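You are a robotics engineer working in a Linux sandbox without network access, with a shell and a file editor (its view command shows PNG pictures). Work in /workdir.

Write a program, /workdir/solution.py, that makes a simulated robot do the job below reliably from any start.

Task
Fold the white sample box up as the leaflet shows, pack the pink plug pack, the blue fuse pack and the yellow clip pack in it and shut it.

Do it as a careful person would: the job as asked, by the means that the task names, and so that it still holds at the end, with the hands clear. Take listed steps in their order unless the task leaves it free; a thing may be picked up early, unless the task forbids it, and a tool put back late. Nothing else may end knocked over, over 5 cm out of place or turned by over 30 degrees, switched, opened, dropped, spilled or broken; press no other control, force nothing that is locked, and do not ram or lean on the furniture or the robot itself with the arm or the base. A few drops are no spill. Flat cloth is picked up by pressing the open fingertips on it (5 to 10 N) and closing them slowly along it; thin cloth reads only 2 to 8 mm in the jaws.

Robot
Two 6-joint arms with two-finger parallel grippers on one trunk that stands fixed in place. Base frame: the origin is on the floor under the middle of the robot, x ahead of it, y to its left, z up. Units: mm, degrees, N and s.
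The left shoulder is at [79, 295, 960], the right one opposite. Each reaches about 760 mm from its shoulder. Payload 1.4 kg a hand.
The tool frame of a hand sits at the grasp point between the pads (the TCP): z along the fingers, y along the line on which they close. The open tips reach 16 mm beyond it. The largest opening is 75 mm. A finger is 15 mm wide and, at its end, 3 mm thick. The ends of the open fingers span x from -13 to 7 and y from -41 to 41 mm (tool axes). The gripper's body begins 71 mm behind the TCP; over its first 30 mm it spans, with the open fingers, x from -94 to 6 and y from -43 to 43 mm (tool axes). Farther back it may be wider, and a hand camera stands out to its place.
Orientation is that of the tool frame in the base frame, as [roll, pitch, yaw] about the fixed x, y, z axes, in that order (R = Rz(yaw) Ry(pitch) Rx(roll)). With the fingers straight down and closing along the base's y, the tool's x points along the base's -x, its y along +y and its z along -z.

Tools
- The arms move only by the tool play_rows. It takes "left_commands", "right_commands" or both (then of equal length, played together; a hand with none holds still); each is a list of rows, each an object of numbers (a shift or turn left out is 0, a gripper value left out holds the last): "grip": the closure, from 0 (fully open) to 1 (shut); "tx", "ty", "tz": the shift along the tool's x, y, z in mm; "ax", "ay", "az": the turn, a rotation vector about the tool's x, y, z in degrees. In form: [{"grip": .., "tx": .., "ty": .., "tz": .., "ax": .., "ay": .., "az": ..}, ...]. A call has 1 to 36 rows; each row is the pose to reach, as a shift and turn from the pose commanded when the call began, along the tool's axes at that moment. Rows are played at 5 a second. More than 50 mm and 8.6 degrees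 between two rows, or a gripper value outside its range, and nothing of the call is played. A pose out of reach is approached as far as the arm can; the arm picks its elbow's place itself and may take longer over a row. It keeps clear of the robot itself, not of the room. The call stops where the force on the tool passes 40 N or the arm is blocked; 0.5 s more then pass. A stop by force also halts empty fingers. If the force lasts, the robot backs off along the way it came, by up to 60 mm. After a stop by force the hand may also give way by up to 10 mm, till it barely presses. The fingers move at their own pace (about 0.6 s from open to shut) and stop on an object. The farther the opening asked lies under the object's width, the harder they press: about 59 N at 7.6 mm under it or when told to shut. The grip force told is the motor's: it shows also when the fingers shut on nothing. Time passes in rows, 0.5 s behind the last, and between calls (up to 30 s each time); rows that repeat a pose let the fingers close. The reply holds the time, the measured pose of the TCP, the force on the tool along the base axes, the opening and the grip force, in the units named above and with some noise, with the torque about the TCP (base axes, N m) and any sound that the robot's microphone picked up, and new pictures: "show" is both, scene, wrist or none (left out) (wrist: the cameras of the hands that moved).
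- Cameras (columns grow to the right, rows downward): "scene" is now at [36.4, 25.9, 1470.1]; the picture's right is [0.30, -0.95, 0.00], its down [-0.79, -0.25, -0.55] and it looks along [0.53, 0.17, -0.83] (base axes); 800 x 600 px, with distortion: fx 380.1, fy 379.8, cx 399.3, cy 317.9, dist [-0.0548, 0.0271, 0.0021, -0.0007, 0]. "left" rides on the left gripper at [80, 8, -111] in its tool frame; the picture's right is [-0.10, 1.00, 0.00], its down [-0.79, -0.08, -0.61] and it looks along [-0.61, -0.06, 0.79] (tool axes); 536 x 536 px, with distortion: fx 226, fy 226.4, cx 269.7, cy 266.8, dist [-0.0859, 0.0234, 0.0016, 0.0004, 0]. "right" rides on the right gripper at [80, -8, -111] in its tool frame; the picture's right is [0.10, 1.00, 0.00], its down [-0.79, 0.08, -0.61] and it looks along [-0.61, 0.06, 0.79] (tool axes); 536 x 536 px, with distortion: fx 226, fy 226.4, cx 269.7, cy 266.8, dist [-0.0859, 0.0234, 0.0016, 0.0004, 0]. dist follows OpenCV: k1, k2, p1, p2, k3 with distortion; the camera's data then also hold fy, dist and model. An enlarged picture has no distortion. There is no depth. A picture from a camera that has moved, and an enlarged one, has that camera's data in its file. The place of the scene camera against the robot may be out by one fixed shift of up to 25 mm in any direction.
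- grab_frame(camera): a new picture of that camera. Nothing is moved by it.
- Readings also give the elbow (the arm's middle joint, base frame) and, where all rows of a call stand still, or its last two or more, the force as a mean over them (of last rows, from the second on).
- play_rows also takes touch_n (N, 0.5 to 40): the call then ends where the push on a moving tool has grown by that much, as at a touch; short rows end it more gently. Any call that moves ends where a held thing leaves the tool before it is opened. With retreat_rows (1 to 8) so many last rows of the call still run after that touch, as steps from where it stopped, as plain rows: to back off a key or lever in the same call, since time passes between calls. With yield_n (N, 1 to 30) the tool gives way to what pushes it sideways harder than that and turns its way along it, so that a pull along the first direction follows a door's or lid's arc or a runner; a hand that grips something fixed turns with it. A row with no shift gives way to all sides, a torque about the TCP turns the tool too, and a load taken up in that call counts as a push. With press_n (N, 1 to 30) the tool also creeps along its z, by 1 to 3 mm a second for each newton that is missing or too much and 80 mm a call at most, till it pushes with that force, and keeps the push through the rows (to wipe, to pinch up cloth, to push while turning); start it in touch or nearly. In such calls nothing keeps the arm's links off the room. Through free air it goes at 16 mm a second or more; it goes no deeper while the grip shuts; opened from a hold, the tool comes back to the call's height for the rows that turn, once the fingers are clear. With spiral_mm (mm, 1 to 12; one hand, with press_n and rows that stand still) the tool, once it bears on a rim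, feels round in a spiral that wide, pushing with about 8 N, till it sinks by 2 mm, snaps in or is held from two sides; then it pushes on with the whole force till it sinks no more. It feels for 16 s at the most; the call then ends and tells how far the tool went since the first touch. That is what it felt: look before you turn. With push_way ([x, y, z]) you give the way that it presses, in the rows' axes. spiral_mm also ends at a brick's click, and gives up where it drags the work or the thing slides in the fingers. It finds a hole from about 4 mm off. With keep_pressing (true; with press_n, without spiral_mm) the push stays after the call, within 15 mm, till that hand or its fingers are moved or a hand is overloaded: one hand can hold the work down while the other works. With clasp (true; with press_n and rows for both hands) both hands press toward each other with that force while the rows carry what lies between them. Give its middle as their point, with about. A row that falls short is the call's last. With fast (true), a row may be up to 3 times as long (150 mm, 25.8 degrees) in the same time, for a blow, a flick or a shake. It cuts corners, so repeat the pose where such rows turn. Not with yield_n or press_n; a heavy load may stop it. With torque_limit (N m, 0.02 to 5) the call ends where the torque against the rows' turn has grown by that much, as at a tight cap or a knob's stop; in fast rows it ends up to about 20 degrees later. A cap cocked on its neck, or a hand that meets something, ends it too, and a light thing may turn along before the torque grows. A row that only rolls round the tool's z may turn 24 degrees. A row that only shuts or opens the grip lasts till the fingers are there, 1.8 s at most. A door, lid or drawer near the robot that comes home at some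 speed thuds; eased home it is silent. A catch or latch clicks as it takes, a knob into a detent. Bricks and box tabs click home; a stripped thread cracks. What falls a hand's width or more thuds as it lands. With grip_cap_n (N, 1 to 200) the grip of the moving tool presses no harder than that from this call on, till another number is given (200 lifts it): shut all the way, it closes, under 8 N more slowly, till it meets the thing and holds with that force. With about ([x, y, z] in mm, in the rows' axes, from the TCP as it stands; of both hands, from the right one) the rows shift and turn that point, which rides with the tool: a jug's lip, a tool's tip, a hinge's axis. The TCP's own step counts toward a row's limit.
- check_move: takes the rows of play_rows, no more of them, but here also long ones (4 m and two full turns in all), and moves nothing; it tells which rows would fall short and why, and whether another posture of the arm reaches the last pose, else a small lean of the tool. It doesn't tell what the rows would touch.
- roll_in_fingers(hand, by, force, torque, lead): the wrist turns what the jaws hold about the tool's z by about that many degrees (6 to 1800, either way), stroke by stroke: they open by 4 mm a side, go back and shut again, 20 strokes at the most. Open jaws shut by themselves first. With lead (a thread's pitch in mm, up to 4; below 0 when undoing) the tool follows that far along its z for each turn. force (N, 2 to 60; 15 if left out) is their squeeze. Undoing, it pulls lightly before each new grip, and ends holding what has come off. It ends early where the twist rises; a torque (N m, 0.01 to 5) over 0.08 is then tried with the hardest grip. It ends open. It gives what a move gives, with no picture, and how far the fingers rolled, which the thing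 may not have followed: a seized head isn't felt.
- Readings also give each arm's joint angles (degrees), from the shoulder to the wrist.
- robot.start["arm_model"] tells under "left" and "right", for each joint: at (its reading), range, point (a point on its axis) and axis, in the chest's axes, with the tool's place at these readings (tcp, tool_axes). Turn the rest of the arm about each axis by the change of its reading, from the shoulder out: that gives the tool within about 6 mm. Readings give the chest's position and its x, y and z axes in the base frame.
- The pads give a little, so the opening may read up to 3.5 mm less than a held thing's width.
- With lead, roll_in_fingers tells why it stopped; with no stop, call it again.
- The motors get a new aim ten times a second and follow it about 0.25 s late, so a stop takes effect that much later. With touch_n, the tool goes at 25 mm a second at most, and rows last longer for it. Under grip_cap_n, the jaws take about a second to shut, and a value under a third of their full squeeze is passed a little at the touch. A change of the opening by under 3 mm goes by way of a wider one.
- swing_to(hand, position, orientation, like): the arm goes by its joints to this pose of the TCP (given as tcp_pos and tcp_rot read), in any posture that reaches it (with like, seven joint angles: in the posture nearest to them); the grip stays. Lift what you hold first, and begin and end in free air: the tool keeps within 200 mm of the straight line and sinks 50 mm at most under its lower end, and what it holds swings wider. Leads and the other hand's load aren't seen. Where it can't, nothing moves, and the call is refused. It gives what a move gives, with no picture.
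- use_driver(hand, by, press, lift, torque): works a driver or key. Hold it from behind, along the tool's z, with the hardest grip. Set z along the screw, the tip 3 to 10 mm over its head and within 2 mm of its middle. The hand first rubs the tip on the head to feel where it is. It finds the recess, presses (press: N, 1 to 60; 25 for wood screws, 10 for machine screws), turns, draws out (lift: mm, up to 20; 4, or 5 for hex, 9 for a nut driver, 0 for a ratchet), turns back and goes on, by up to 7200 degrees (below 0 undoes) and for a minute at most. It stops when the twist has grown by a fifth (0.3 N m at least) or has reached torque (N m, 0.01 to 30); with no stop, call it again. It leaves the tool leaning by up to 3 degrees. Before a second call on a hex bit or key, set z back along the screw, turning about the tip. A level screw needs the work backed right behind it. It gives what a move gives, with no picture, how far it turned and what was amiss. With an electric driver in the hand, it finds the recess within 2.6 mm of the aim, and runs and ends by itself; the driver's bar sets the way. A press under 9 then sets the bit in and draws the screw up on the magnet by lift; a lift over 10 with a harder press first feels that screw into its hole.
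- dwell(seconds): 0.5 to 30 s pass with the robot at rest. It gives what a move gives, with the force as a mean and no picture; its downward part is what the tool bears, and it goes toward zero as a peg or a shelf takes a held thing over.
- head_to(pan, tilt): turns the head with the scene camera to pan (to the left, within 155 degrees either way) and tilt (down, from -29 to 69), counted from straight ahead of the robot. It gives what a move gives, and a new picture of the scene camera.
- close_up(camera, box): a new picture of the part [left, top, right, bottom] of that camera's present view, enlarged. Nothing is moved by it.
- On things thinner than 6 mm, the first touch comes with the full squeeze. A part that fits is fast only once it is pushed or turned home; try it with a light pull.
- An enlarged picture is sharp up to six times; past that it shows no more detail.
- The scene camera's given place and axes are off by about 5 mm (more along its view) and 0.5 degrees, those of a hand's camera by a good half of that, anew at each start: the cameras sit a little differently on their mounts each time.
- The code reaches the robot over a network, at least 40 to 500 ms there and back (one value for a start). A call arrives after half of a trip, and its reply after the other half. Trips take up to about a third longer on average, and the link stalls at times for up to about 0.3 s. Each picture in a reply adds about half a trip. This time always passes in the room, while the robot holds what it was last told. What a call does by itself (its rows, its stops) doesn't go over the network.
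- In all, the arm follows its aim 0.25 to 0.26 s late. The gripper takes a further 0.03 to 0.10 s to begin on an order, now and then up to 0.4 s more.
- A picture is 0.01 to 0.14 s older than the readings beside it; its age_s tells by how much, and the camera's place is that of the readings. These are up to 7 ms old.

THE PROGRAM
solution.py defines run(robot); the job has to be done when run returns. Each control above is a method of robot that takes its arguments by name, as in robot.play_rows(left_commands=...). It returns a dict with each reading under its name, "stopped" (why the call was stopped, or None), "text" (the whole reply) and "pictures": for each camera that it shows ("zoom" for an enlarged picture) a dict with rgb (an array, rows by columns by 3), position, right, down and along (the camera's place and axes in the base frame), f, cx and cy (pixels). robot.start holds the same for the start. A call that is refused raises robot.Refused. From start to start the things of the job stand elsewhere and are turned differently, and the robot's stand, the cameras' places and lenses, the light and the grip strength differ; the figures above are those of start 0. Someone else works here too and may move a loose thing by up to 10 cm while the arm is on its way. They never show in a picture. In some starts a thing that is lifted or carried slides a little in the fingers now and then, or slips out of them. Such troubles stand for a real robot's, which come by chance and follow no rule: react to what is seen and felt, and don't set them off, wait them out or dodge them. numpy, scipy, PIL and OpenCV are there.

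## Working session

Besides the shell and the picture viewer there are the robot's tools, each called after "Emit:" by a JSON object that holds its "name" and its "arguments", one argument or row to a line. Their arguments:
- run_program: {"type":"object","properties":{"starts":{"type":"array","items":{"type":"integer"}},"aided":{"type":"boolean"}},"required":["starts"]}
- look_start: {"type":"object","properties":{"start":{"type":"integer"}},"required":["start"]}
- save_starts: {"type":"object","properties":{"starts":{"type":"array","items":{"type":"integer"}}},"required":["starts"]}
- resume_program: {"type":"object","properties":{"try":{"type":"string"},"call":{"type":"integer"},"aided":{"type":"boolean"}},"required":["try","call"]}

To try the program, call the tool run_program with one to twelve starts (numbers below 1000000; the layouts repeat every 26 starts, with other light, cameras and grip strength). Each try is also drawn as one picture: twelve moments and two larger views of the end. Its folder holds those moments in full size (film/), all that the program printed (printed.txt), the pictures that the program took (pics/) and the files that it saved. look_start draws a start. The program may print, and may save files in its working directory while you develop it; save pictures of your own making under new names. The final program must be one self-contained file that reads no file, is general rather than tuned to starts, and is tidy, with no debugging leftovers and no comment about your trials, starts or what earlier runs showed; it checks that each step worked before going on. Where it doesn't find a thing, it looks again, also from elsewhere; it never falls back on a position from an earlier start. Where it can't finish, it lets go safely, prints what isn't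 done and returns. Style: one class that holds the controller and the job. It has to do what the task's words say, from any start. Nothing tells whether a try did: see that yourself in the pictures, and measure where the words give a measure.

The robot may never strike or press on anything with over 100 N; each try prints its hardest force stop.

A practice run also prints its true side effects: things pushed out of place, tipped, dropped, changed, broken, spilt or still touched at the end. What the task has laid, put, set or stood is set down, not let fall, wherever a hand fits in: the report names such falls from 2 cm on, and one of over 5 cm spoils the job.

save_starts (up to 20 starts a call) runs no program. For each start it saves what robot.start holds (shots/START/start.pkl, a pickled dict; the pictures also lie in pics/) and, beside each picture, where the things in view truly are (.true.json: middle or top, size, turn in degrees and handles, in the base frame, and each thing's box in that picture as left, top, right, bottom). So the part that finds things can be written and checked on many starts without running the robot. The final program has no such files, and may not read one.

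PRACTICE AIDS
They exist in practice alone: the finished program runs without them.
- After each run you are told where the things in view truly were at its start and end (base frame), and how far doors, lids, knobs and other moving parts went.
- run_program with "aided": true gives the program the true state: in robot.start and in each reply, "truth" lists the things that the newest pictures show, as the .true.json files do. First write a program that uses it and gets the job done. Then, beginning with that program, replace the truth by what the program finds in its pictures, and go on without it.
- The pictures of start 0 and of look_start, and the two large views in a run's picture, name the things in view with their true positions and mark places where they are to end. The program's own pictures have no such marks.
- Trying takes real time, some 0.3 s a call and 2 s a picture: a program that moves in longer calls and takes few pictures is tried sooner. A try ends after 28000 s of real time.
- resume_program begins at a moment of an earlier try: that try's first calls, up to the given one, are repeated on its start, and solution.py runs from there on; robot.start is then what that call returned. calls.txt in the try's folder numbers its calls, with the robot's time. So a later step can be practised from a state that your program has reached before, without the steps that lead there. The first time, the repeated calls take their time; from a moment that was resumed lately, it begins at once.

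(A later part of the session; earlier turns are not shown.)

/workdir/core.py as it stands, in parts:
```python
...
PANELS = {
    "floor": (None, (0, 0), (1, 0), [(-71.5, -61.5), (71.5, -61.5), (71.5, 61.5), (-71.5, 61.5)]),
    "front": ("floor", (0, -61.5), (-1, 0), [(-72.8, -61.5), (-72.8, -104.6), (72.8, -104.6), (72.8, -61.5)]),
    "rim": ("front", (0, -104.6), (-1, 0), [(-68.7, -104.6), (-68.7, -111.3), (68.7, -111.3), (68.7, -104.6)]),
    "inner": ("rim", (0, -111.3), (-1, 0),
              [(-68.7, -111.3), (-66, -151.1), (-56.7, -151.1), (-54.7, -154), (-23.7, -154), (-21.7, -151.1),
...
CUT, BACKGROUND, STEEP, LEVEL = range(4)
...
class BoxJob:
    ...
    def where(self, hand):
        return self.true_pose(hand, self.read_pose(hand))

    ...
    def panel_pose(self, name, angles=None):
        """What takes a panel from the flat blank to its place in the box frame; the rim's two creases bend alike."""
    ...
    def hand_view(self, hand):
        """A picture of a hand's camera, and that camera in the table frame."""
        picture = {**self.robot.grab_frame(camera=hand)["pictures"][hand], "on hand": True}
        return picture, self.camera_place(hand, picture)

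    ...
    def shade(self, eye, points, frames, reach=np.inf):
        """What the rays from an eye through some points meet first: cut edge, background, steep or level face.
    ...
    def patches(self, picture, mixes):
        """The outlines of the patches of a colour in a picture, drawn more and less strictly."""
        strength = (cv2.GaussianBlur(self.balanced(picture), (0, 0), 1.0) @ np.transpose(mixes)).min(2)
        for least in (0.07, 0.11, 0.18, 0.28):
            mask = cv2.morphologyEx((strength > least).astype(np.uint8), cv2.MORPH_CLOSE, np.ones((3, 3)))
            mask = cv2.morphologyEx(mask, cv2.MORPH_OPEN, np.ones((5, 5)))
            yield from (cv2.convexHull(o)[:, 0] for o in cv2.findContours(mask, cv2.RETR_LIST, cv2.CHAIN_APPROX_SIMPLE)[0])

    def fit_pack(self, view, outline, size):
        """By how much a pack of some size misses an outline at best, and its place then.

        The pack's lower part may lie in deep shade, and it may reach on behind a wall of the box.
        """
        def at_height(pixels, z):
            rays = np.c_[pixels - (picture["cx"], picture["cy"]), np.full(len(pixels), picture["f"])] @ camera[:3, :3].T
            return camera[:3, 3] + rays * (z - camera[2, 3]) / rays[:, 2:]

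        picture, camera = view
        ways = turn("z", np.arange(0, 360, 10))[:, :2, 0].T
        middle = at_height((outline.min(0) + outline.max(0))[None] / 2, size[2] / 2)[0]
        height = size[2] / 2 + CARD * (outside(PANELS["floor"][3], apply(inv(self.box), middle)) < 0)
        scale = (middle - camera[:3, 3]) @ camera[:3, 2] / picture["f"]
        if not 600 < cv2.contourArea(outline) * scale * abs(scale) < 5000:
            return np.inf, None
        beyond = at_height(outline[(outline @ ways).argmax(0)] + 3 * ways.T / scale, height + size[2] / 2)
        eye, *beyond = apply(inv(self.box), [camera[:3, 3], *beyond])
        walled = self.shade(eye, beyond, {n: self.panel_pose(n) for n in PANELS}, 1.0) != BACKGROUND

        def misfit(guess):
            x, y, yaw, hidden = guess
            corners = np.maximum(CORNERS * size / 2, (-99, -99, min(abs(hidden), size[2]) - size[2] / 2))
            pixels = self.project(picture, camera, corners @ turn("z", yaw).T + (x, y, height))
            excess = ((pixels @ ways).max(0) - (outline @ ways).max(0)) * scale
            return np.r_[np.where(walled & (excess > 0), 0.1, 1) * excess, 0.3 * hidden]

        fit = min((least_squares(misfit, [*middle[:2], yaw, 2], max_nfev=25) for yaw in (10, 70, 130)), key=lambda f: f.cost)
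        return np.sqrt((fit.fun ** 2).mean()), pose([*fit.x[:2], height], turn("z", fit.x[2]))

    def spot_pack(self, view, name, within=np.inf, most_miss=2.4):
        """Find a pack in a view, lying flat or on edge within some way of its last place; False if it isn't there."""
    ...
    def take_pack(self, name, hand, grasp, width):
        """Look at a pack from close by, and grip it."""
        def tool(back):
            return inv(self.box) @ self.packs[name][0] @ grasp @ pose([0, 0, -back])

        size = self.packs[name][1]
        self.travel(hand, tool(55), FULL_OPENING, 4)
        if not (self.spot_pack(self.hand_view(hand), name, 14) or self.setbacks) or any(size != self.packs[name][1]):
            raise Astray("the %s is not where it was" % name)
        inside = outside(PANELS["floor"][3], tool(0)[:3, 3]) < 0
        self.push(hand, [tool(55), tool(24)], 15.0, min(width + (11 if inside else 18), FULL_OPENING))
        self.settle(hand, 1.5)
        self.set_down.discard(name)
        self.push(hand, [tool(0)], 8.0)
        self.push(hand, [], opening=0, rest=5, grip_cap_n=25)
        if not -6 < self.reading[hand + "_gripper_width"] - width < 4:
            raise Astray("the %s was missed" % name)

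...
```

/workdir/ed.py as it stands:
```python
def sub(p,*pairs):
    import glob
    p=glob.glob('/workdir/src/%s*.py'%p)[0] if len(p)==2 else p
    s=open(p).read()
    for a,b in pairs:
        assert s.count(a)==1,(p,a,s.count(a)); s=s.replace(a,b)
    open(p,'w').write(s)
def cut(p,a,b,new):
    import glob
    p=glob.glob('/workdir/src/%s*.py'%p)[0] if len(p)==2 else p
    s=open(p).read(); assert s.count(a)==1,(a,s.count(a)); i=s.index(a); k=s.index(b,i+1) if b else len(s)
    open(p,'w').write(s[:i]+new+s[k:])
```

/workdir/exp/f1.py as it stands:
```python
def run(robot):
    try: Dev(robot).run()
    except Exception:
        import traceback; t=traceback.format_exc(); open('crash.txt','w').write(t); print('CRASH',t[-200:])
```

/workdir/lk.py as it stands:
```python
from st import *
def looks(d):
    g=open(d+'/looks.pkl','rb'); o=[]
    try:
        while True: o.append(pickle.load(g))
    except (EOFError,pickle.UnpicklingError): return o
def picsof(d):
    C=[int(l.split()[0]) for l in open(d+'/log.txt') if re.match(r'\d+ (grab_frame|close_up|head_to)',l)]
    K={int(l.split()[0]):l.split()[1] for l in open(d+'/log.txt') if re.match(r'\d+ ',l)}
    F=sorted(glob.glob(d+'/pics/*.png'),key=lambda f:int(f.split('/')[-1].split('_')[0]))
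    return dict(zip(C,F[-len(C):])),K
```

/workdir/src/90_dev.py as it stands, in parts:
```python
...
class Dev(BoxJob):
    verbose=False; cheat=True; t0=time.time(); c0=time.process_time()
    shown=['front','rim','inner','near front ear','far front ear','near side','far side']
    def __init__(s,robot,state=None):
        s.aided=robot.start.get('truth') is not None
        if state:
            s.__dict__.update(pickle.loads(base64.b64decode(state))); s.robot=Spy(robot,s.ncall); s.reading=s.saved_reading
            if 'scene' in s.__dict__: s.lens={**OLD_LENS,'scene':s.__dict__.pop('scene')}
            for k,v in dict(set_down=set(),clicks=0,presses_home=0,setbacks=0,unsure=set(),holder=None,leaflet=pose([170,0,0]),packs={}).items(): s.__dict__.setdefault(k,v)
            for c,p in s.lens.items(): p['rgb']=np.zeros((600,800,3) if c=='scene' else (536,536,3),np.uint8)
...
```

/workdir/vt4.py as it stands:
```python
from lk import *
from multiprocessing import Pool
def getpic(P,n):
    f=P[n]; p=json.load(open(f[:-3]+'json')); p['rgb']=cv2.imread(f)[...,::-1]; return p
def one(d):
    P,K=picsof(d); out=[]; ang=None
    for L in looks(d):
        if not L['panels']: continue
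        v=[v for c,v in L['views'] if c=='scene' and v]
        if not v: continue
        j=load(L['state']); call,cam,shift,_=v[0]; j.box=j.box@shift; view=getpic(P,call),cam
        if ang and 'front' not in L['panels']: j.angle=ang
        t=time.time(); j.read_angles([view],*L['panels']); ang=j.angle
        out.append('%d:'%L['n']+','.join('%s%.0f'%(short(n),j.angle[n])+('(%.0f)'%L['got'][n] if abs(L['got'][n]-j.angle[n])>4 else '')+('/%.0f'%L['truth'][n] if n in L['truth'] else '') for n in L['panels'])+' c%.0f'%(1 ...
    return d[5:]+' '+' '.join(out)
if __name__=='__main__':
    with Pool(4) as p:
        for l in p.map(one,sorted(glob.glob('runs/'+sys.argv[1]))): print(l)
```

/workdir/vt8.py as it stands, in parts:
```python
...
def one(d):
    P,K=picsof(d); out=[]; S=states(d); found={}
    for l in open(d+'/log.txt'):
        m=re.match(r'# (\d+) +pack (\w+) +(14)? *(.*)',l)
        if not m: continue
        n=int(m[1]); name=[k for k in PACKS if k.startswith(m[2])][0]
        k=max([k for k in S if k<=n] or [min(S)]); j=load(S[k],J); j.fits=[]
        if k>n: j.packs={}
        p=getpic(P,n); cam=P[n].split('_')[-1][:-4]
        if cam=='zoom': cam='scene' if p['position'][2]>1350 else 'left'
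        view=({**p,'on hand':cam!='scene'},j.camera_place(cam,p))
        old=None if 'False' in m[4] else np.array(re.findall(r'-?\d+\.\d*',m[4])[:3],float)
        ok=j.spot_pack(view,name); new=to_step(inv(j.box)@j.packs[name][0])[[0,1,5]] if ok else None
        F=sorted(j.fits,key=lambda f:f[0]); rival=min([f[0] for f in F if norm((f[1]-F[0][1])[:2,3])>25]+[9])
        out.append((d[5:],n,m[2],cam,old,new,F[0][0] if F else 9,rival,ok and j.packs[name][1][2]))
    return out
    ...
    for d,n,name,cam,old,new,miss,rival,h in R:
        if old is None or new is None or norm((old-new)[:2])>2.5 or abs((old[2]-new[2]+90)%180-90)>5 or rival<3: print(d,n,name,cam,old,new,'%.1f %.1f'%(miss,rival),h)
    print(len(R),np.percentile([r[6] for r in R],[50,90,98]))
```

View /tmp/a.png

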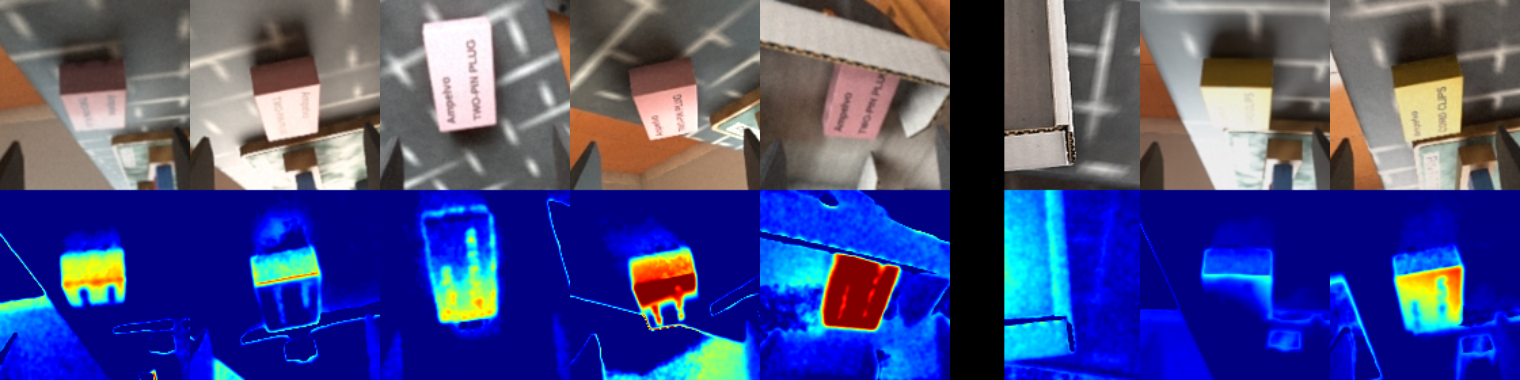

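```bash
cd /workdir; cat > /tmp/e.py <<'EOF'
from ed import *
sub('60',('''            yield from (cv2.convexHull(o)[:, 0] for o in cv2.findContours(mask, cv2.RETR_LIST, cv2.CHAIN_APPROX_SIMPLE)[0])
''','''            labels = cv2.connectedComponents(mask)[1]
            mask *= np.isin(labels, labels[strength > 0.22])
            yield from (cv2.convexHull(o)[:, 0] for o in cv2.findContours(mask, cv2.RETR_EXTERNAL, cv2.CHAIN_APPROX_SIMPLE)[0])
'''),
('''        walled = self.shade(eye, beyond, {n: self.panel_pose(n) for n in PANELS}, 1.0) != BACKGROUND
''','''        walled = self.shade(eye, beyond, {n: self.panel_pose(n) for n in PANELS}, 1.0) != BACKGROUND
        if walled.mean() > 0.8:
            return np.inf, None
'''),
('np.where(walled & (excess > 0), 0.1, 1)','np.where(walled & (excess > 0), 0.05, 1)'),
('return np.sqrt((fit.fun ** 2).mean()), pose','return np.sqrt((fit.fun ** 2).mean()) + walled.mean(), pose'),
('self.hand_view(hand), name, 14)','self.hand_view(hand), name, 20)'))
sub('vt8.py',("ok=j.spot_pack(view,name);","ok=j.spot_pack(view,name,20 if m[3] else np.inf);"),(" or rival<3:"," or rival<(1.5 if cam=='scene' else 0.9):"),("(14)?","(14|20)?"))
EOF
PYTHONPATH=$PYTHONPATH:. python3 /tmp/e.py; export OMP_NUM_THREADS=1 OPENBLAS_NUM_THREADS=1; time python3 vt8.py '07[45]_*' | sed 's/  */ /g; s/_start/_/' | paste - - 
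```

```text
074_0 536 blue left None [ 228.6 -124.2 11. ] 0.8 2.3 18	074_0 542 blue left None [ 227.1 -123.7 11.5] 0.7 2.3 18
074_1 831 pink left None [-154. -156.4 15. ] 0.8 3.3 19	074_12 493 pink left [ -95.5 -131.7 -85.1] [ -95.2 -134.7 -85.7] 0.8 1.0 19
074_12 536 yell left None None 9.0 9.0 False	074_12 541 yell left None None 5.3 9.0 False
074_4 515 pink scene None [ -37.6 29.6 -177.1] 0.9 9.0 19	074_4 516 pink scene None [ -37.2 30.2 -177.3] 0.9 3.5 19
074_4 517 pink left None [ -38.7 30.6 -169.8] 1.9 9.0 19	074_4 518 pink left None [ -40.3 30.6 -170.2] 1.6 1.9 19
074_4 519 pink scene [ -33. 29.2 -175.2] [ -37.6 29.5 -176.8] 0.9 9.0 19	074_6 606 pink scene [-30.9 28.6 -3.1] [-34.3 28.5 -3. ] 0.8 9.0 19
074_7 461 pink left None None 2.8 3.3 False	074_7 466 pink left None None 2.7 2.8 False
074_9 729 pink scene None [-110.2 -120.3 95. ] 0.4 9.0 19	075_26 662 pink left [ 63. -177.4 66.9] [ 64.4 -172.6 66.3] 1.7 1.8 19
075_26 724 yell left None [-47.5 -1.2 -92.8] 1.4 2.1 19	075_31 417 pink scene None [ -72.2 -215.3 53.8] 0.7 9.0 19
075_31 418 pink scene None [ -71.8 -212.8 53.6] 2.1 7.6 19	075_31 419 pink left [ -68.4 -200.2 54.9] [ -68.7 -204.5 54.7] 1.3 2.0 19
075_31 420 pink scene None [ -72. -215.4 53.6] 0.6 9.0 19	075_31 421 pink scene None [ -71.6 -213.7 54.4] 2.2 7.6 19
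075_31 422 pink left [ -68.3 -199.1 54.5] [ -68.8 -205.6 54.8] 1.2 2.0 19	075_31 424 pink left None [ -70.5 -218.5 54.6] 0.9 9.0 19
075_31 427 pink scene None [ -71.9 -215.6 53.9] 0.6 9.0 19	075_31 428 pink scene None [ -71.9 -213.1 54.3] 2.0 7.6 19
075_31 429 pink left [ -68.3 -203.6 55.3] [ -68.9 -211.8 55.3] 0.3 1.8 19	075_31 431 pink left None None 3.4 9.0 False
075_31 451 pink scene None [-36.5 20.5 5.9] 1.8 9.0 19	075_31 452 pink scene None [-36.6 21.1 4.3] 1.7 7.7 19
075_31 453 pink left None [-35.4 25.9 3. ] 1.6 9.0 19	075_31 454 pink left [-240.4 -343.2 73.5] [-33.7 20. 11.3] 1.7 3.8 19
075_31 456 pink left None None 2.6 3.0 False	075_31 465 pink scene None None 8.3 9.0 False
075_31 466 pink scene None [-35.7 21.8 3.3] 2.1 7.6 19	075_31 467 pink left None [-35.5 25.9 1.4] 1.7 1.9 19
075_31 468 pink left [-33.1 19.2 24.9] [-35.1 20.5 11.2] 0.9 1.7 19	075_31 470 pink left None None 2.6 9.0 False
075_31 477 pink scene None [-34.7 29.1 16.2] 1.6 9.0 19	075_31 478 pink scene None [-34.8 29.1 16.4] 1.6 7.7 19
075_31 479 pink left None [-33.2 33.2 13.7] 1.7 9.0 19	075_31 480 pink left None [-31.5 27.9 22. ] 1.9 9.0 19
075_31 481 pink scene [-32.1 28.7 16.9] [-34.7 29.1 16.2] 1.6 9.0 19	075_31 483 pink left None None 9.0 9.0 False
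075_32 613 pink left None None 3.4 5.8 False	075_32 618 pink left [ -12.7 -301. -95.6] None 4.7 4.8 False
075_38 504 yell left [-129.2 -238.2 -101.8] [-130.2 -240.6 -103. ] 1.3 4.7 19	570 [0.3 0.9 2.2]
real	2m14.774s
user	4m15.541s
sys	0m3.517s
```

```bash
cd /workdir; sed -i 's/verbose=False; cheat=True/verbose=False; cheat=False/; s/if s.cheat and abs(s.angle\[n\]-T.get(n,s.angle\[n\]))>9: s.say(.  MISREAD.,n); s.angle\[n\]=T\[n\]/if abs(s.angle[n]-T.get(n,s.angle[n]))>9: s.say("  MISREAD",n)/' src/90_dev.py; grep -n MISREAD src/90_dev.py; python3 build.py exp/f1.py; time OMP_NUM_THREADS=1 OPENBLAS_NUM_THREADS=1 python3 dry2.py 0 1 9 12 | cut -c1-300 | tail -30
```

```text
82:            if abs(s.angle[n]-T.get(n,s.angle[n]))>9: s.say("  MISREAD",n)
0: NS43 (NS top22 l0) FS-11 SLIDE[-36, -105, 0] >20 FS20 FBE57 NBE51 FFE39 NFE37 rim46 front12 tilt8 front12 tilt8 NW52 FW39 flap172 lid-9 SLIDE[0, -30, 0] >20 p3l b-5l y3l tilt24 tilt-32 tilt24 tilt-32 || end [416. 100. -24.] edge+50 34s sim1016 
1: NS14 FS-6 SLIDE[-24, 0, 0] >18 FS18 FBE48 NBE49 FFE-8 SLIDE[-24, 15, 0] >12 NFE43 rim40 front17 tilt28 front17 tilt28 NW53 FW54 flap114 lid10 p-1l b1l y2r tilt32 tilt-8 tilt32 tilt-8 || end [473.  93.   6.] edge+98 35s sim1043 
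9: NS54 FS18 FBE43 NBE54 FFE-71 SLIDE[-72, -30, 0] SLIDE[0, 15, -6] >7 NFE43 rim11 front14 tilt24 front14 tilt24 NW-37 SLIDE[0, 0, -12] >24 NW24 FW54 flap153 lid16 p6l b-6r y3r tilt32 tilt-8 tilt32 tilt-8 || end [479. 107.   8.] edge+69 41s sim1032 
12: NS52 FS3 FBE41 NBE63 FFE7 NFE38 rim31 front-6 SLIDE[-12, -15, 12] >15 tilt32 front15 tilt32 NW73 FW74 flap155 lid2 p10l b2l y-4l tilt32 tilt-8 tilt32 tilt-8 || end [496. 128.  13.] edge+113 28s sim1050 
real	1m15.944s
user	2m12.961s
sys	0m4.709s
```

```bash
cd /workdir; grep -n "print\|Astray" dry2.py | head; OMP_NUM_THREADS=1 OPENBLAS_NUM_THREADS=1 python3 dry2.py 2 3 4 5 6 7 8 10 11 | sed 's/.*\(rim.*\)NW.*||/\1/' | cut -c1-200; ./b f1 - - | tail -3
```

```text
53:        except Exception: print(traceback.format_exc()[-500:])
59:        for r in p.imap(one,[int(a) for a in sys.argv[1:]] or range(13)): print(r,flush=True)
rim33 front15 tilt8 front15 tilt8  end [434.  38.  10.] edge+113 27s sim958 
rim27 front23 tilt28 front23 tilt28  end [459. 115.  20.] edge+94 30s sim994 
rim22 front12 tilt32 front12 tilt32  end [422. 170.  16.] edge+83 33s sim1005 
rim56 front9 tilt32 front9 tilt32  end [399. 160.  12.] edge+93 28s sim987 
rim9 front-8 SLIDE[12, 0, 6] >10 tilt32 front10 tilt32 NW23 (NW top22 l0) NW23 ( end [455. 112. -15.] edge+94 30s sim1024 
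rim43 front22 tilt8 front22 tilt8 NW14 (NW top22 l0) NW14 ( end [463.  39.  -5.] edge+137 25s sim1007 
rim45 front37 tilt8 front37 tilt8  end [415.  44. -18.] edge+137 26s sim972 
rim41 front20 tilt8 front20 tilt8  end [363. 131.  -7.] edge+101 28s sim933 
rim44 front21 tilt24 front21 tilt24  end [376. 175.  12.] edge+106 28s sim973 
The box is folded, packed and shut.
dry ok 30s
```

```bash
cd /workdir; (OMP_NUM_THREADS=1 OPENBLAS_NUM_THREADS=1 nohup python3 vt6.py '075_*' > /tmp/vt6.out 2>&1 &) ; sleep 3; echo ok
```

```text
ok
```

Emit:
{"name": "run_program", "arguments": {
  "starts": [52,53,54,55,56,57,58,59,60,61,62,64],
  "aided": true
}}

```text
start 52: the program ran to its end; ended at 1535 s after 756 calls; force stops 0; side effects: none; picture: runs/076_start52/film.png
truly, at the start (base frame, mm): white sample box middle [509.0, 208.0, 751.0], turned -24.0 degrees; pink plug pack middle [416.0, -76.0, 759.0], turned 49.0 degrees; white sample box inside top [510.0, 209.0, 753.0], turned -24.0 degrees; blue fuse pack middle [567.0, -78.0, 759.0], turned 167.0 degrees; yellow clip pack middle [564.0, -9.0, 759.0], turned -68.0 degrees; blue trial plug middle [455.0, -165.0, 794.0], turned -90.0 degrees; white sample box left front ear middle [389.0, 168.0, 751.0], turned to -0.0 degrees (shut 90.0, open 0.0); white sample box left side middle [424.0, 246.0, 751.0], turned to -0.0 degrees (shut 90.0, open 0.0); red trial plug middle [455.0, -230.0, 794.0], turned -90.0 degrees; white sample box left back ear middle [458.0, 321.0, 751.0], turned to 0.0 degrees (shut 90.0, open 0.0); white sample box front wall middle [475.0, 132.0, 751.0], turned to -0.0 degrees (shut 90.0, open 0.0); white sample box wall top middle [465.0, 109.0, 751.0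], turned to -0.0 degrees (shut 90.0, open 0.0); white sample box inner wall middle [455.0, 86.0, 751.0], turned to 0.0 degrees (shut 90.0, open 0.0); white sample box back wall middle [543.0, 283.0, 751.0], turned to -0.0 degrees (shut 90.0, open 0.0); white twin adaptor middle [557.0, -200.0, 786.0], turned -90.0 degrees; white sample box left lid wing middle [501.0, 391.0, 751.0], turned to 0.0 degrees (shut 90.0, open 0.0)
truly, at the end (base frame, mm): white sample box middle [401.0, 135.0, 751.0], turned -17.0 degrees; white sample box inside top [401.0, 137.0, 753.0], turned -17.0 degrees; orange pilot light middle [440.0, -390.0, 789.0], turned -90.0 degrees; white sample box left back ear middle [372.0, 205.0, 773.0], turned to 89.6 degrees (shut 90.0, open 0.0); white sample box back wall middle [419.0, 195.0, 773.0], turned to 87.1 degrees (shut 90.0, open 0.0); white sample box left lid wing middle [339.0, 158.0, 779.0], turned to 95.6 degrees (shut 90.0, open 0.0); white sample box left side middle [332.0, 156.0, 773.0], turned to 89.1 degrees (shut 90.0, open 0.0); white sample box lid middle [403.0, 142.0, 795.0], turned to 92.5 degrees (shut 90.0, open 0.0); red trial plug middle [455.0, -230.0, 794.0], turned -90.0 degrees; pin fit test work board middle [510.0, -390.0, 765.0], turned -90.0 degrees; white sample box left front ear middle [341.0, 92.0, 773.0], turned to 89.5 degrees (shut 90.0, open 0.0); white sample box wall top middle [383.0, 79.0, 795.0], turned to 88.1 degrees (shut 90.0, open 0.0); white sample box lid flap middle [386.0, 87.0, 778.0], turned to 86.9 degrees (shut 90.0, open 0.0); white sample box right side middle [469.0, 114.0, 773.0], turned to 89.1 degrees (shut 90.0, open 0.0); white sample box inner wall middle [385.0, 83.0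, 773.0], turned to 91.0 degrees (shut 90.0, open 0.0); pin fit tester middle [558.0, -390.0, 780.0], turned -90.0 degrees
truly, parts that move: white sample box left front ear turns from 90 (shut) to 0 (open) degrees: -0 at the start, -1.2 to 146.6 on the way, 89.5 at the end; white sample box left side turns from 90 (shut) to 0 (open) degrees: -0 at the start, -0 to 134.8 on the way, 89.1 at the end; white sample box left back ear turns from 90 (shut) to 0 (open) degrees: 0 at the start, -1.2 to 159.2 on the way, 89.6 at the end; white sample box front wall turns from 90 (shut) to 0 (open) degrees: -0 at the start, -0 to 90.6 on the way, 89.3 at the end; white sample box wall top turns from 90 (shut) to 0 (open) degrees: -0 at the start, -0.1 to 97.9 on the way, 88.1 at the end; white sample box inner wall turns from 90 (shut) to 0 (open) degrees: 0 at the start, 0 to 110.4 on the way, 91 at the end; white sample box back wall turns from 90 (shut) to 0 (open) degrees: -0 at the start, -0.3 to 90.7 on the way, 87.1 at the end; white sample box left lid wing turns from 90 (shut) to 0 (open) degrees: 0 at the start, 0 to 161.3 on the way, 95.6 at the end
The box is folded, packed and shut.

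start 53: the program ran to its end; ended at 1575 s after 757 calls; force stops 0; side effects: none; picture: runs/076_start53/film.png
truly, at the start (base frame, mm): white sample box middle [523.0, 91.0, 751.0], turned 6.0 degrees; pink plug pack middle [409.0, -108.0, 759.0], turned -138.0 degrees; white sample box inside top [523.0, 93.0, 753.0], turned 6.0 degrees; blue fuse pack middle [497.0, -134.0, 759.0], turned -69.0 degrees; yellow clip pack middle [582.0, -147.0, 759.0], turned -74.0 degrees; blue trial plug middle [455.0, -265.0, 794.0], turned -90.0 degrees; white sample box left side middle [430.0, 82.0, 751.0], turned to 0.0 degrees (shut 90.0, open 0.0); white sample box left back ear middle [422.0, 164.0, 751.0], turned to 0.0 degrees (shut 90.0, open 0.0); red trial plug middle [455.0, -330.0, 794.0], turned -90.0 degrees; white sample box left front ear middle [439.0, -3.0, 751.0], turned to -0.0 degrees (shut 90.0, open 0.0); white sample box left lid wing middle [423.0, 246.0, 752.0], turned to 0.0 degrees (shut 90.0, open 0.0); white twin adaptor middle [557.0, -300.0, 786.0], turned -90.0 degrees; white sample box back wall middle [514.0, 174.0, 751.0], turned to 0.0 degrees (shut 90.0, open 0.0); white sample box front wall middle [532.0, 9.0, 751.0], turned to 0.0 degrees (shut 90.0, open 0.0); white sample box inner wall middle [537.0, -41.0, 751.0], turned to -0.0 degrees (shut 90.0, open 0.0); white sample box wall top middle [534.0, -16.0, 751.0], turned to -0.0 degrees (shut 90.0, open 0.0)
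truly, at the end (base frame, mm): white sample box middle [482.0, 84.0, 751.0], turned 11.0 degrees; white sample box inside top [482.0, 86.0, 753.0], turned 11.0 degrees; orange pilot light middle [440.0, -490.0, 789.0], turned -90.0 degrees; red trial plug middle [455.0, -330.0, 794.0], turned -90.0 degrees; blue trial plug middle [455.0, -265.0, 794.0], turned -90.0 degrees; white sample box left back ear middle [424.0, 132.0, 773.0], turned to 89.5 degrees (shut 90.0, open 0.0); pin fit test work board middle [510.0, -490.0, 765.0], turned -90.0 degrees; white sample box back wall middle [470.0, 146.0, 773.0], turned to 87.1 degrees (shut 90.0, open 0.0); pin fit tester middle [558.0, -490.0, 780.0], turned -90.0 degrees; white sample box lid middle [481.0, 91.0, 794.0], turned to 93.2 degrees (shut 90.0, open 0.0); white sample box left lid wing middle [418.0, 76.0, 778.0], turned to 96.2 degrees (shut 90.0, open 0.0); white twin adaptor middle [557.0, -300.0, 786.0], turned -90.0 degrees; white sample box left side middle [412.0, 70.0, 773.0], turned to 89.1 degrees (shut 90.0, open 0.0); white sample box right side middle [553.0, 99.0, 773.0], turned to 89.1 degrees (shut 90.0, open 0.0)
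truly, parts that move: white sample box left side turns from 90 (shut) to 0 (open) degrees: 0 at the start, 0 to 134.1 on the way, 89.1 at the end; white sample box left back ear turns from 90 (shut) to 0 (open) degrees: 0 at the start, -0.2 to 161.5 on the way, 89.5 at the end; white sample box left front ear turns from 90 (shut) to 0 (open) degrees: -0 at the start, -0.2 to 145.7 on the way, 89.5 at the end; white sample box left lid wing turns from 90 (shut) to 0 (open) degrees: 0 at the start, 0 to 162.5 on the way, 96.2 at the end; white sample box back wall turns from 90 (shut) to 0 (open) degrees: 0 at the start, -0.5 to 90.8 on the way, 87.1 at the end; white sample box front wall turns from 90 (shut) to 0 (open) degrees: 0 at the start, -0.1 to 90.6 on the way, 89.3 at the end; white sample box inner wall turns from 90 (shut) to 0 (open) degrees: -0 at the start, -1.5 to 109.8 on the way, 95.7 at the end; white sample box wall top turns from 90 (shut) to 0 (open) degrees: -0 at the start, -0 to 98.6 on the way, 83.3 at the end
Broke an attempt off: the left hand was stopped
Broke an attempt off: the right hand was stopped
The box is folded, packed and shut.

start 54: the program ran to its end; ended at 1430 s after 712 calls; force stops 0; side effects: none; picture: runs/076_start54/film.png
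truly, at the start (base frame, mm): white sample box middle [438.0, 37.0, 751.0], turned 9.0 degrees; pink plug pack middle [345.0, -156.0, 759.0], turned 70.0 degrees; white sample box inside top [438.0, 38.0, 753.0], turned 9.0 degrees; blue fuse pack middle [428.0, -179.0, 759.0], turned -174.0 degrees; yellow clip pack middle [502.0, -196.0, 759.0], turned -112.0 degrees; white sample box left side middle [346.0, 22.0, 751.0], turned to 0.0 degrees (shut 90.0, open 0.0); white sample box left back ear middle [333.0, 103.0, 751.0], turned to 0.0 degrees (shut 90.0, open 0.0); white sample box left front ear middle [360.0, -63.0, 751.0], turned to -0.0 degrees (shut 90.0, open 0.0); white sample box left lid wing middle [330.0, 185.0, 751.0], turned to 0.0 degrees (shut 90.0, open 0.0); blue trial plug middle [405.0, -315.0, 794.0], turned -90.0 degrees; white sample box back wall middle [425.0, 119.0, 751.0], turned to -0.0 degrees (shut 90.0, open 0.0); white sample box front wall middle [452.0, -46.0, 751.0], turned to -0.0 degrees (shut 90.0, open 0.0); white sample box lid middle [412.0, 196.0, 751.0], turned to -0.0 degrees (shut 90.0, open 0.0); white sample box wall top middle [456.0, -70.0, 751.0], turned to -0.0 degrees (shut 90.0, open 0.0); red trial plug middle [405.0, -380.0, 794.0], turned -90.0 degrees; white sample box inner wall middle [460.0, -94.0, 751.0], turned to 0.0 degrees (shut 90.0, open 0.0)
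truly, at the end (base frame, mm): white sample box middle [418.0, 33.0, 751.0], turned 10.0 degrees; white sample box inside top [417.0, 34.0, 753.0], turned 10.0 degrees; red trial plug middle [405.0, -380.0, 794.0], turned -90.0 degrees; orange pilot light middle [390.0, -540.0, 789.0], turned -90.0 degrees; blue trial plug middle [405.0, -315.0, 794.0], turned -90.0 degrees; pin fit test work board middle [460.0, -540.0, 765.0], turned -90.0 degrees; white twin adaptor middle [507.0, -350.0, 786.0], turned -90.0 degrees; pin fit tester middle [508.0, -540.0, 780.0], turned -90.0 degrees; white sample box back wall middle [407.0, 94.0, 773.0], turned to 87.1 degrees (shut 90.0, open 0.0); white sample box left back ear middle [361.0, 82.0, 773.0], turned to 89.3 degrees (shut 90.0, open 0.0); white sample box lid middle [416.0, 40.0, 794.0], turned to 93.1 degrees (shut 90.0, open 0.0); white sample box left lid wing middle [352.0, 26.0, 779.0], turned to 95.6 degrees (shut 90.0, open 0.0)
truly, parts that move: white sample box left side turns from 90 (shut) to 0 (open) degrees: 0 at the start, 0 to 131.9 on the way, 89.1 at the end; white sample box left back ear turns from 90 (shut) to 0 (open) degrees: 0 at the start, -0.1 to 152.2 on the way, 89.3 at the end; white sample box left front ear turns from 90 (shut) to 0 (open) degrees: -0 at the start, -0.1 to 147.8 on the way, 89.5 at the end; white sample box left lid wing turns from 90 (shut) to 0 (open) degrees: 0 at the start, 0 to 162.3 on the way, 95.6 at the end; white sample box back wall turns from 90 (shut) to 0 (open) degrees: -0 at the start, -0.3 to 90.6 on the way, 87.1 at the end; white sample box front wall turns from 90 (shut) to 0 (open) degrees: -0 at the start, -0 to 90.6 on the way, 89.3 at the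 end; white sample box lid turns from 90 (shut) to 0 (open) degrees: -0 at the start, -0.3 to 93.1 on the way, 93.1 at the end; white sample box wall top turns from 90 (shut) to 0 (open) degrees: -0 at the start, -0.5 to 97.9 on the way, 87.6 at the end
Broke an attempt off: the right hand was stopped
The box is folded, packed and shut.

start 55: the program ran to its end; ended at 1555 s after 723 calls; force stops 0; side effects: none; picture: runs/076_start55/film.png
truly, at the start (base frame, mm): white sample box middle [494.0, 110.0, 751.0], turned 20.0 degrees; pink plug pack middle [465.0, -152.0, 759.0], turned -113.0 degrees; white sample box inside top [493.0, 112.0, 753.0], turned 20.0 degrees; blue fuse pack middle [382.0, -93.0, 759.0], turned -161.0 degrees; yellow clip pack middle [562.0, -111.0, 759.0], turned -81.0 degrees; blue trial plug middle [455.0, -265.0, 794.0], turned -90.0 degrees; white sample box left back ear middle [378.0, 156.0, 751.0], turned to 0.0 degrees (shut 90.0, open 0.0); white sample box left side middle [406.0, 79.0, 751.0], turned to 0.0 degrees (shut 90.0, open 0.0); white sample box left lid wing middle [360.0, 236.0, 751.0], turned to 0.0 degrees (shut 90.0, open 0.0); red trial plug middle [455.0, -330.0, 794.0], turned -90.0 degrees; white sample box left front ear middle [436.0, -2.0, 751.0], turned to -0.0 degrees (shut 90.0, open 0.0); white sample box back wall middle [465.0, 189.0, 751.0], turned to -0.0 degrees (shut 90.0, open 0.0); white sample box lid middle [439.0, 262.0, 751.0], turned to -0.0 degrees (shut 90.0, open 0.0); white sample box front wall middle [522.0, 32.0, 751.0], turned to -0.0 degrees (shut 90.0, open 0.0); white twin adaptor middle [557.0, -300.0, 786.0], turned -90.0 degrees; white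 sample box wall top middle [531.0, 9.0, 751.0], turned to -0.0 degrees (shut 90.0, open 0.0)
truly, at the end (base frame, mm): white sample box middle [468.0, 105.0, 751.0], turned 23.0 degrees; orange pilot light middle [440.0, -490.0, 789.0], turned -90.0 degrees; red trial plug middle [455.0, -330.0, 794.0], turned -90.0 degrees; blue trial plug middle [455.0, -265.0, 794.0], turned -90.0 degrees; white sample box back wall middle [443.0, 163.0, 773.0], turned to 87.0 degrees (shut 90.0, open 0.0); white sample box left back ear middle [402.0, 140.0, 773.0], turned to 89.3 degrees (shut 90.0, open 0.0); pin fit test work board middle [510.0, -490.0, 765.0], turned -90.0 degrees; white sample box lid middle [465.0, 112.0, 795.0], turned to 92.1 degrees (shut 90.0, open 0.0); white sample box left lid wing middle [406.0, 83.0, 780.0], turned to 94.9 degrees (shut 90.0, open 0.0); pin fit tester middle [558.0, -490.0, 780.0], turned -90.0 degrees; white sample box left side middle [402.0, 77.0, 773.0], turned to 89.0 degrees (shut 90.0, open 0.0); white twin adaptor middle [557.0, -300.0, 786.0], turned -90.0 degrees; white sample box right side middle [534.0, 134.0, 773.0], turned to 89.0 degrees (shut 90.0, open 0.0); white sample box wall top middle [491.0, 52.0, 795.0], turned to 81.2 degrees (shut 90.0, open 0.0); white sample box lid flap middle [488.0, 59.0, 779.0], turned to 87.0 degrees (shut 90.0, open 0.0); white sample box inner wall middle [490.0, 55.0, 774.0], turned to 97.9 degrees (shut 90.0, open 0.0)
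truly, parts that move: white sample box left back ear turns from 90 (shut) to 0 (open) degrees: 0 at the start, -3.7 to 155.9 on the way, 89.3 at the end; white sample box left side turns from 90 (shut) to 0 (open) degrees: 0 at the start, 0 to 136.1 on the way, 89 at the end; white sample box left lid wing turns from 90 (shut) to 0 (open) degrees: 0 at the start, 0 to 160.3 on the way, 94.9 at the end; white sample box left front ear turns from 90 (shut) to 0 (open) degrees: -0 at the start, -3.8 to 148.4 on the way, 89.5 at the end; white sample box back wall turns from 90 (shut) to 0 (open) degrees: -0 at the start, -0.3 to 90.7 on the way, 87 at the end; white sample box lid turns from 90 (shut) to 0 (open) degrees: -0 at the start, -0.2 to 92.1 on the way, 92.1 at the end; white sample box front wall turns from 90 (shut) to 0 (open) degrees: -0 at the start, -0 to 90.7 on the way, 89.4 at the end; white sample box wall top turns from 90 (shut) to 0 (open) degrees: -0 at the start, -0 to 98.4 on the way, 81.2 at the end
Broke an attempt off: the right hand was stopped
Broke an attempt off: the right hand was stopped
The box is folded, packed and shut.

start 56: the program ran to its end; ended at 1388 s after 734 calls; force stops 0; side effects: none; picture: runs/076_start56/film.png
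truly, at the start (base frame, mm): white sample box middle [448.0, 196.0, 751.0], turned 16.0 degrees; pink plug pack middle [422.0, -119.0, 759.0], turned -90.0 degrees; white sample box inside top [447.0, 197.0, 753.0], turned 16.0 degrees; blue fuse pack middle [515.0, -10.0, 759.0], turned -71.0 degrees; yellow clip pack middle [415.0, -15.0, 759.0], turned -84.0 degrees; orange pilot light middle [390.0, -440.0, 789.0], turned -90.0 degrees; white sample box left back ear middle [336.0, 250.0, 751.0], turned to 0.0 degrees (shut 90.0, open 0.0); white sample box left side middle [358.0, 170.0, 751.0], turned to -0.0 degrees (shut 90.0, open 0.0); white sample box back wall middle [425.0, 276.0, 751.0], turned to -0.0 degrees (shut 90.0, open 0.0); white sample box left lid wing middle [323.0, 331.0, 751.0], turned to 0.0 degrees (shut 90.0, open 0.0); white sample box left front ear middle [381.0, 88.0, 751.0], turned to -0.0 degrees (shut 90.0, open 0.0); red trial plug middle [405.0, -280.0, 794.0], turned -90.0 degrees; white sample box lid middle [404.0, 351.0, 751.0], turned to -0.0 degrees (shut 90.0, open 0.0); white sample box front wall middle [470.0, 115.0, 751.0], turned to -0.0 degrees (shut 90.0, open 0.0); pin fit test work board middle [460.0, -440.0, 765.0], turned -90.0 degrees; white sample box wall top middle [477.0, 92.0, 751.0], turned to -0.0 degrees (shut 90.0, open 0.0)
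truly, at the end (base frame, mm): white sample box middle [405.0, 186.0, 751.0], turned 21.0 degrees; white sample box inside top [405.0, 188.0, 753.0], turned 21.0 degrees; orange pilot light middle [390.0, -440.0, 789.0], turned -90.0 degrees; white sample box back wall middle [383.0, 245.0, 773.0], turned to 87.3 degrees (shut 90.0, open 0.0); white sample box left back ear middle [341.0, 223.0, 773.0], turned to 91.4 degrees (shut 90.0, open 0.0); white sample box lid middle [403.0, 193.0, 793.0], turned to 94.0 degrees (shut 90.0, open 0.0); red trial plug middle [405.0, -280.0, 794.0], turned -90.0 degrees; white sample box left lid wing middle [343.0, 167.0, 777.0], turned to 97.0 degrees (shut 90.0, open 0.0); white sample box left side middle [338.0, 161.0, 773.0], turned to 89.4 degrees (shut 90.0, open 0.0); white sample box right side middle [472.0, 212.0, 773.0], turned to 89.4 degrees (shut 90.0, open 0.0); pin fit test work board middle [460.0, -440.0, 765.0], turned -90.0 degrees; blue trial plug middle [405.0, -215.0, 794.0], turned -90.0 degrees; white sample box wall top middle [426.0, 132.0, 795.0], turned to 79.7 degrees (shut 90.0, open 0.0); pin fit tester middle [508.0, -440.0, 780.0], turned -90.0 degrees; white sample box lid flap middle [423.0, 139.0, 775.0], turned to 85.6 degrees (shut 90.0, open 0.0); white sample box inner wall middle [425.0, 135.0, 774.0], turned to 99.2 degrees (shut 90.0, open 0.0)
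truly, parts that move: white sample box left back ear turns from 90 (shut) to 0 (open) degrees: 0 at the start, -3.7 to 156.8 on the way, 91.4 at the end; white sample box left side turns from 90 (shut) to 0 (open) degrees: -0 at the start, -0 to 136.2 on the way, 89.4 at the end; white sample box back wall turns from 90 (shut) to 0 (open) degrees: -0 at the start, -0.9 to 90.7 on the way, 87.3 at the end; white sample box left lid wing turns from 90 (shut) to 0 (open) degrees: 0 at the start, 0 to 163.1 on the way, 97 at the end; white sample box left front ear turns from 90 (shut) to 0 (open) degrees: -0 at the start, -3.7 to 148.9 on the way, 89.5 at the end; white sample box lid turns from 90 (shut) to 0 (open) degrees: -0 at the start, -0.2 to 94 on the way, 94 at the end; white sample box front wall turns from 90 (shut) to 0 (open) degrees: -0 at the start, -0.1 to 90.7 on the way, 89.4 at the end; white sample box wall top turns from 90 (shut) to 0 (open) degrees: -0 at the start, -0 to 97.6 on the way, 79.7 at the end
The box is folded, packed and shut.

start 57: the program ran to its end; ended at 1559 s after 744 calls; force stops 0; side effects: none; picture: runs/076_start57/film.png
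truly, at the start (base frame, mm): white sample box middle [423.0, 189.0, 751.0], turned 12.0 degrees; pink plug pack middle [380.0, -50.0, 759.0], turned -110.0 degrees; white sample box inside top [422.0, 190.0, 753.0], turned 12.0 degrees; blue fuse pack middle [460.0, -130.0, 759.0], turned 178.0 degrees; yellow clip pack middle [494.0, -60.0, 759.0], turned -109.0 degrees; blue trial plug middle [405.0, -215.0, 794.0], turned -90.0 degrees; red trial plug middle [405.0, -280.0, 794.0], turned -90.0 degrees; white sample box left side middle [331.0, 170.0, 751.0], turned to -0.0 degrees (shut 90.0, open 0.0); white sample box left front ear middle [349.0, 86.0, 751.0], turned to -0.0 degrees (shut 90.0, open 0.0); white sample box left back ear middle [315.0, 251.0, 751.0], turned to 0.0 degrees (shut 90.0, open 0.0); white twin adaptor middle [507.0, -250.0, 786.0], turned -90.0 degrees; white sample box front wall middle [439.0, 107.0, 751.0], turned to -0.0 degrees (shut 90.0, open 0.0); white sample box wall top middle [444.0, 83.0, 751.0], turned to -0.0 degrees (shut 90.0, open 0.0); white sample box inner wall middle [449.0, 59.0, 751.0], turned to 0.0 degrees (shut 90.0, open 0.0); white sample box back wall middle [406.0, 270.0, 751.0], turned to -0.0 degrees (shut 90.0, open 0.0); white sample box left lid wing middle [308.0, 332.0, 751.0], turned to 0.0 degrees (shut 90.0, open 0.0)
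truly, at the end (base frame, mm): white sample box middle [406.0, 166.0, 751.0], turned 16.0 degrees; white sample box inside top [405.0, 168.0, 753.0], turned 16.0 degrees; orange pilot light middle [390.0, -440.0, 789.0], turned -90.0 degrees; white sample box back wall middle [388.0, 227.0, 773.0], turned to 87.0 degrees (shut 90.0, open 0.0); white sample box left back ear middle [344.0, 209.0, 773.0], turned to 89.4 degrees (shut 90.0, open 0.0); red trial plug middle [405.0, -280.0, 794.0], turned -90.0 degrees; white sample box lid middle [404.0, 173.0, 796.0], turned to 91.8 degrees (shut 90.0, open 0.0); pin fit test work board middle [460.0, -440.0, 765.0], turned -90.0 degrees; white sample box left lid wing middle [343.0, 152.0, 780.0], turned to 98.6 degrees (shut 90.0, open 0.0); blue trial plug middle [405.0, -215.0, 794.0], turned -90.0 degrees; white sample box left side middle [337.0, 146.0, 773.0], turned to 88.9 degrees (shut 90.0, open 0.0); white sample box right side middle [475.0, 187.0, 773.0], turned to 88.9 degrees (shut 90.0, open 0.0); pin fit tester middle [508.0, -440.0, 780.0], turned -90.0 degrees; white sample box wall top middle [422.0, 110.0, 795.0], turned to 82.4 degrees (shut 90.0, open 0.0); white sample box lid flap middle [420.0, 118.0, 780.0], turned to 86.5 degrees (shut 90.0, open 0.0); white sample box inner wall middle [421.0, 113.0, 774.0], turned to 97.6 degrees (shut 90.0, open 0.0)
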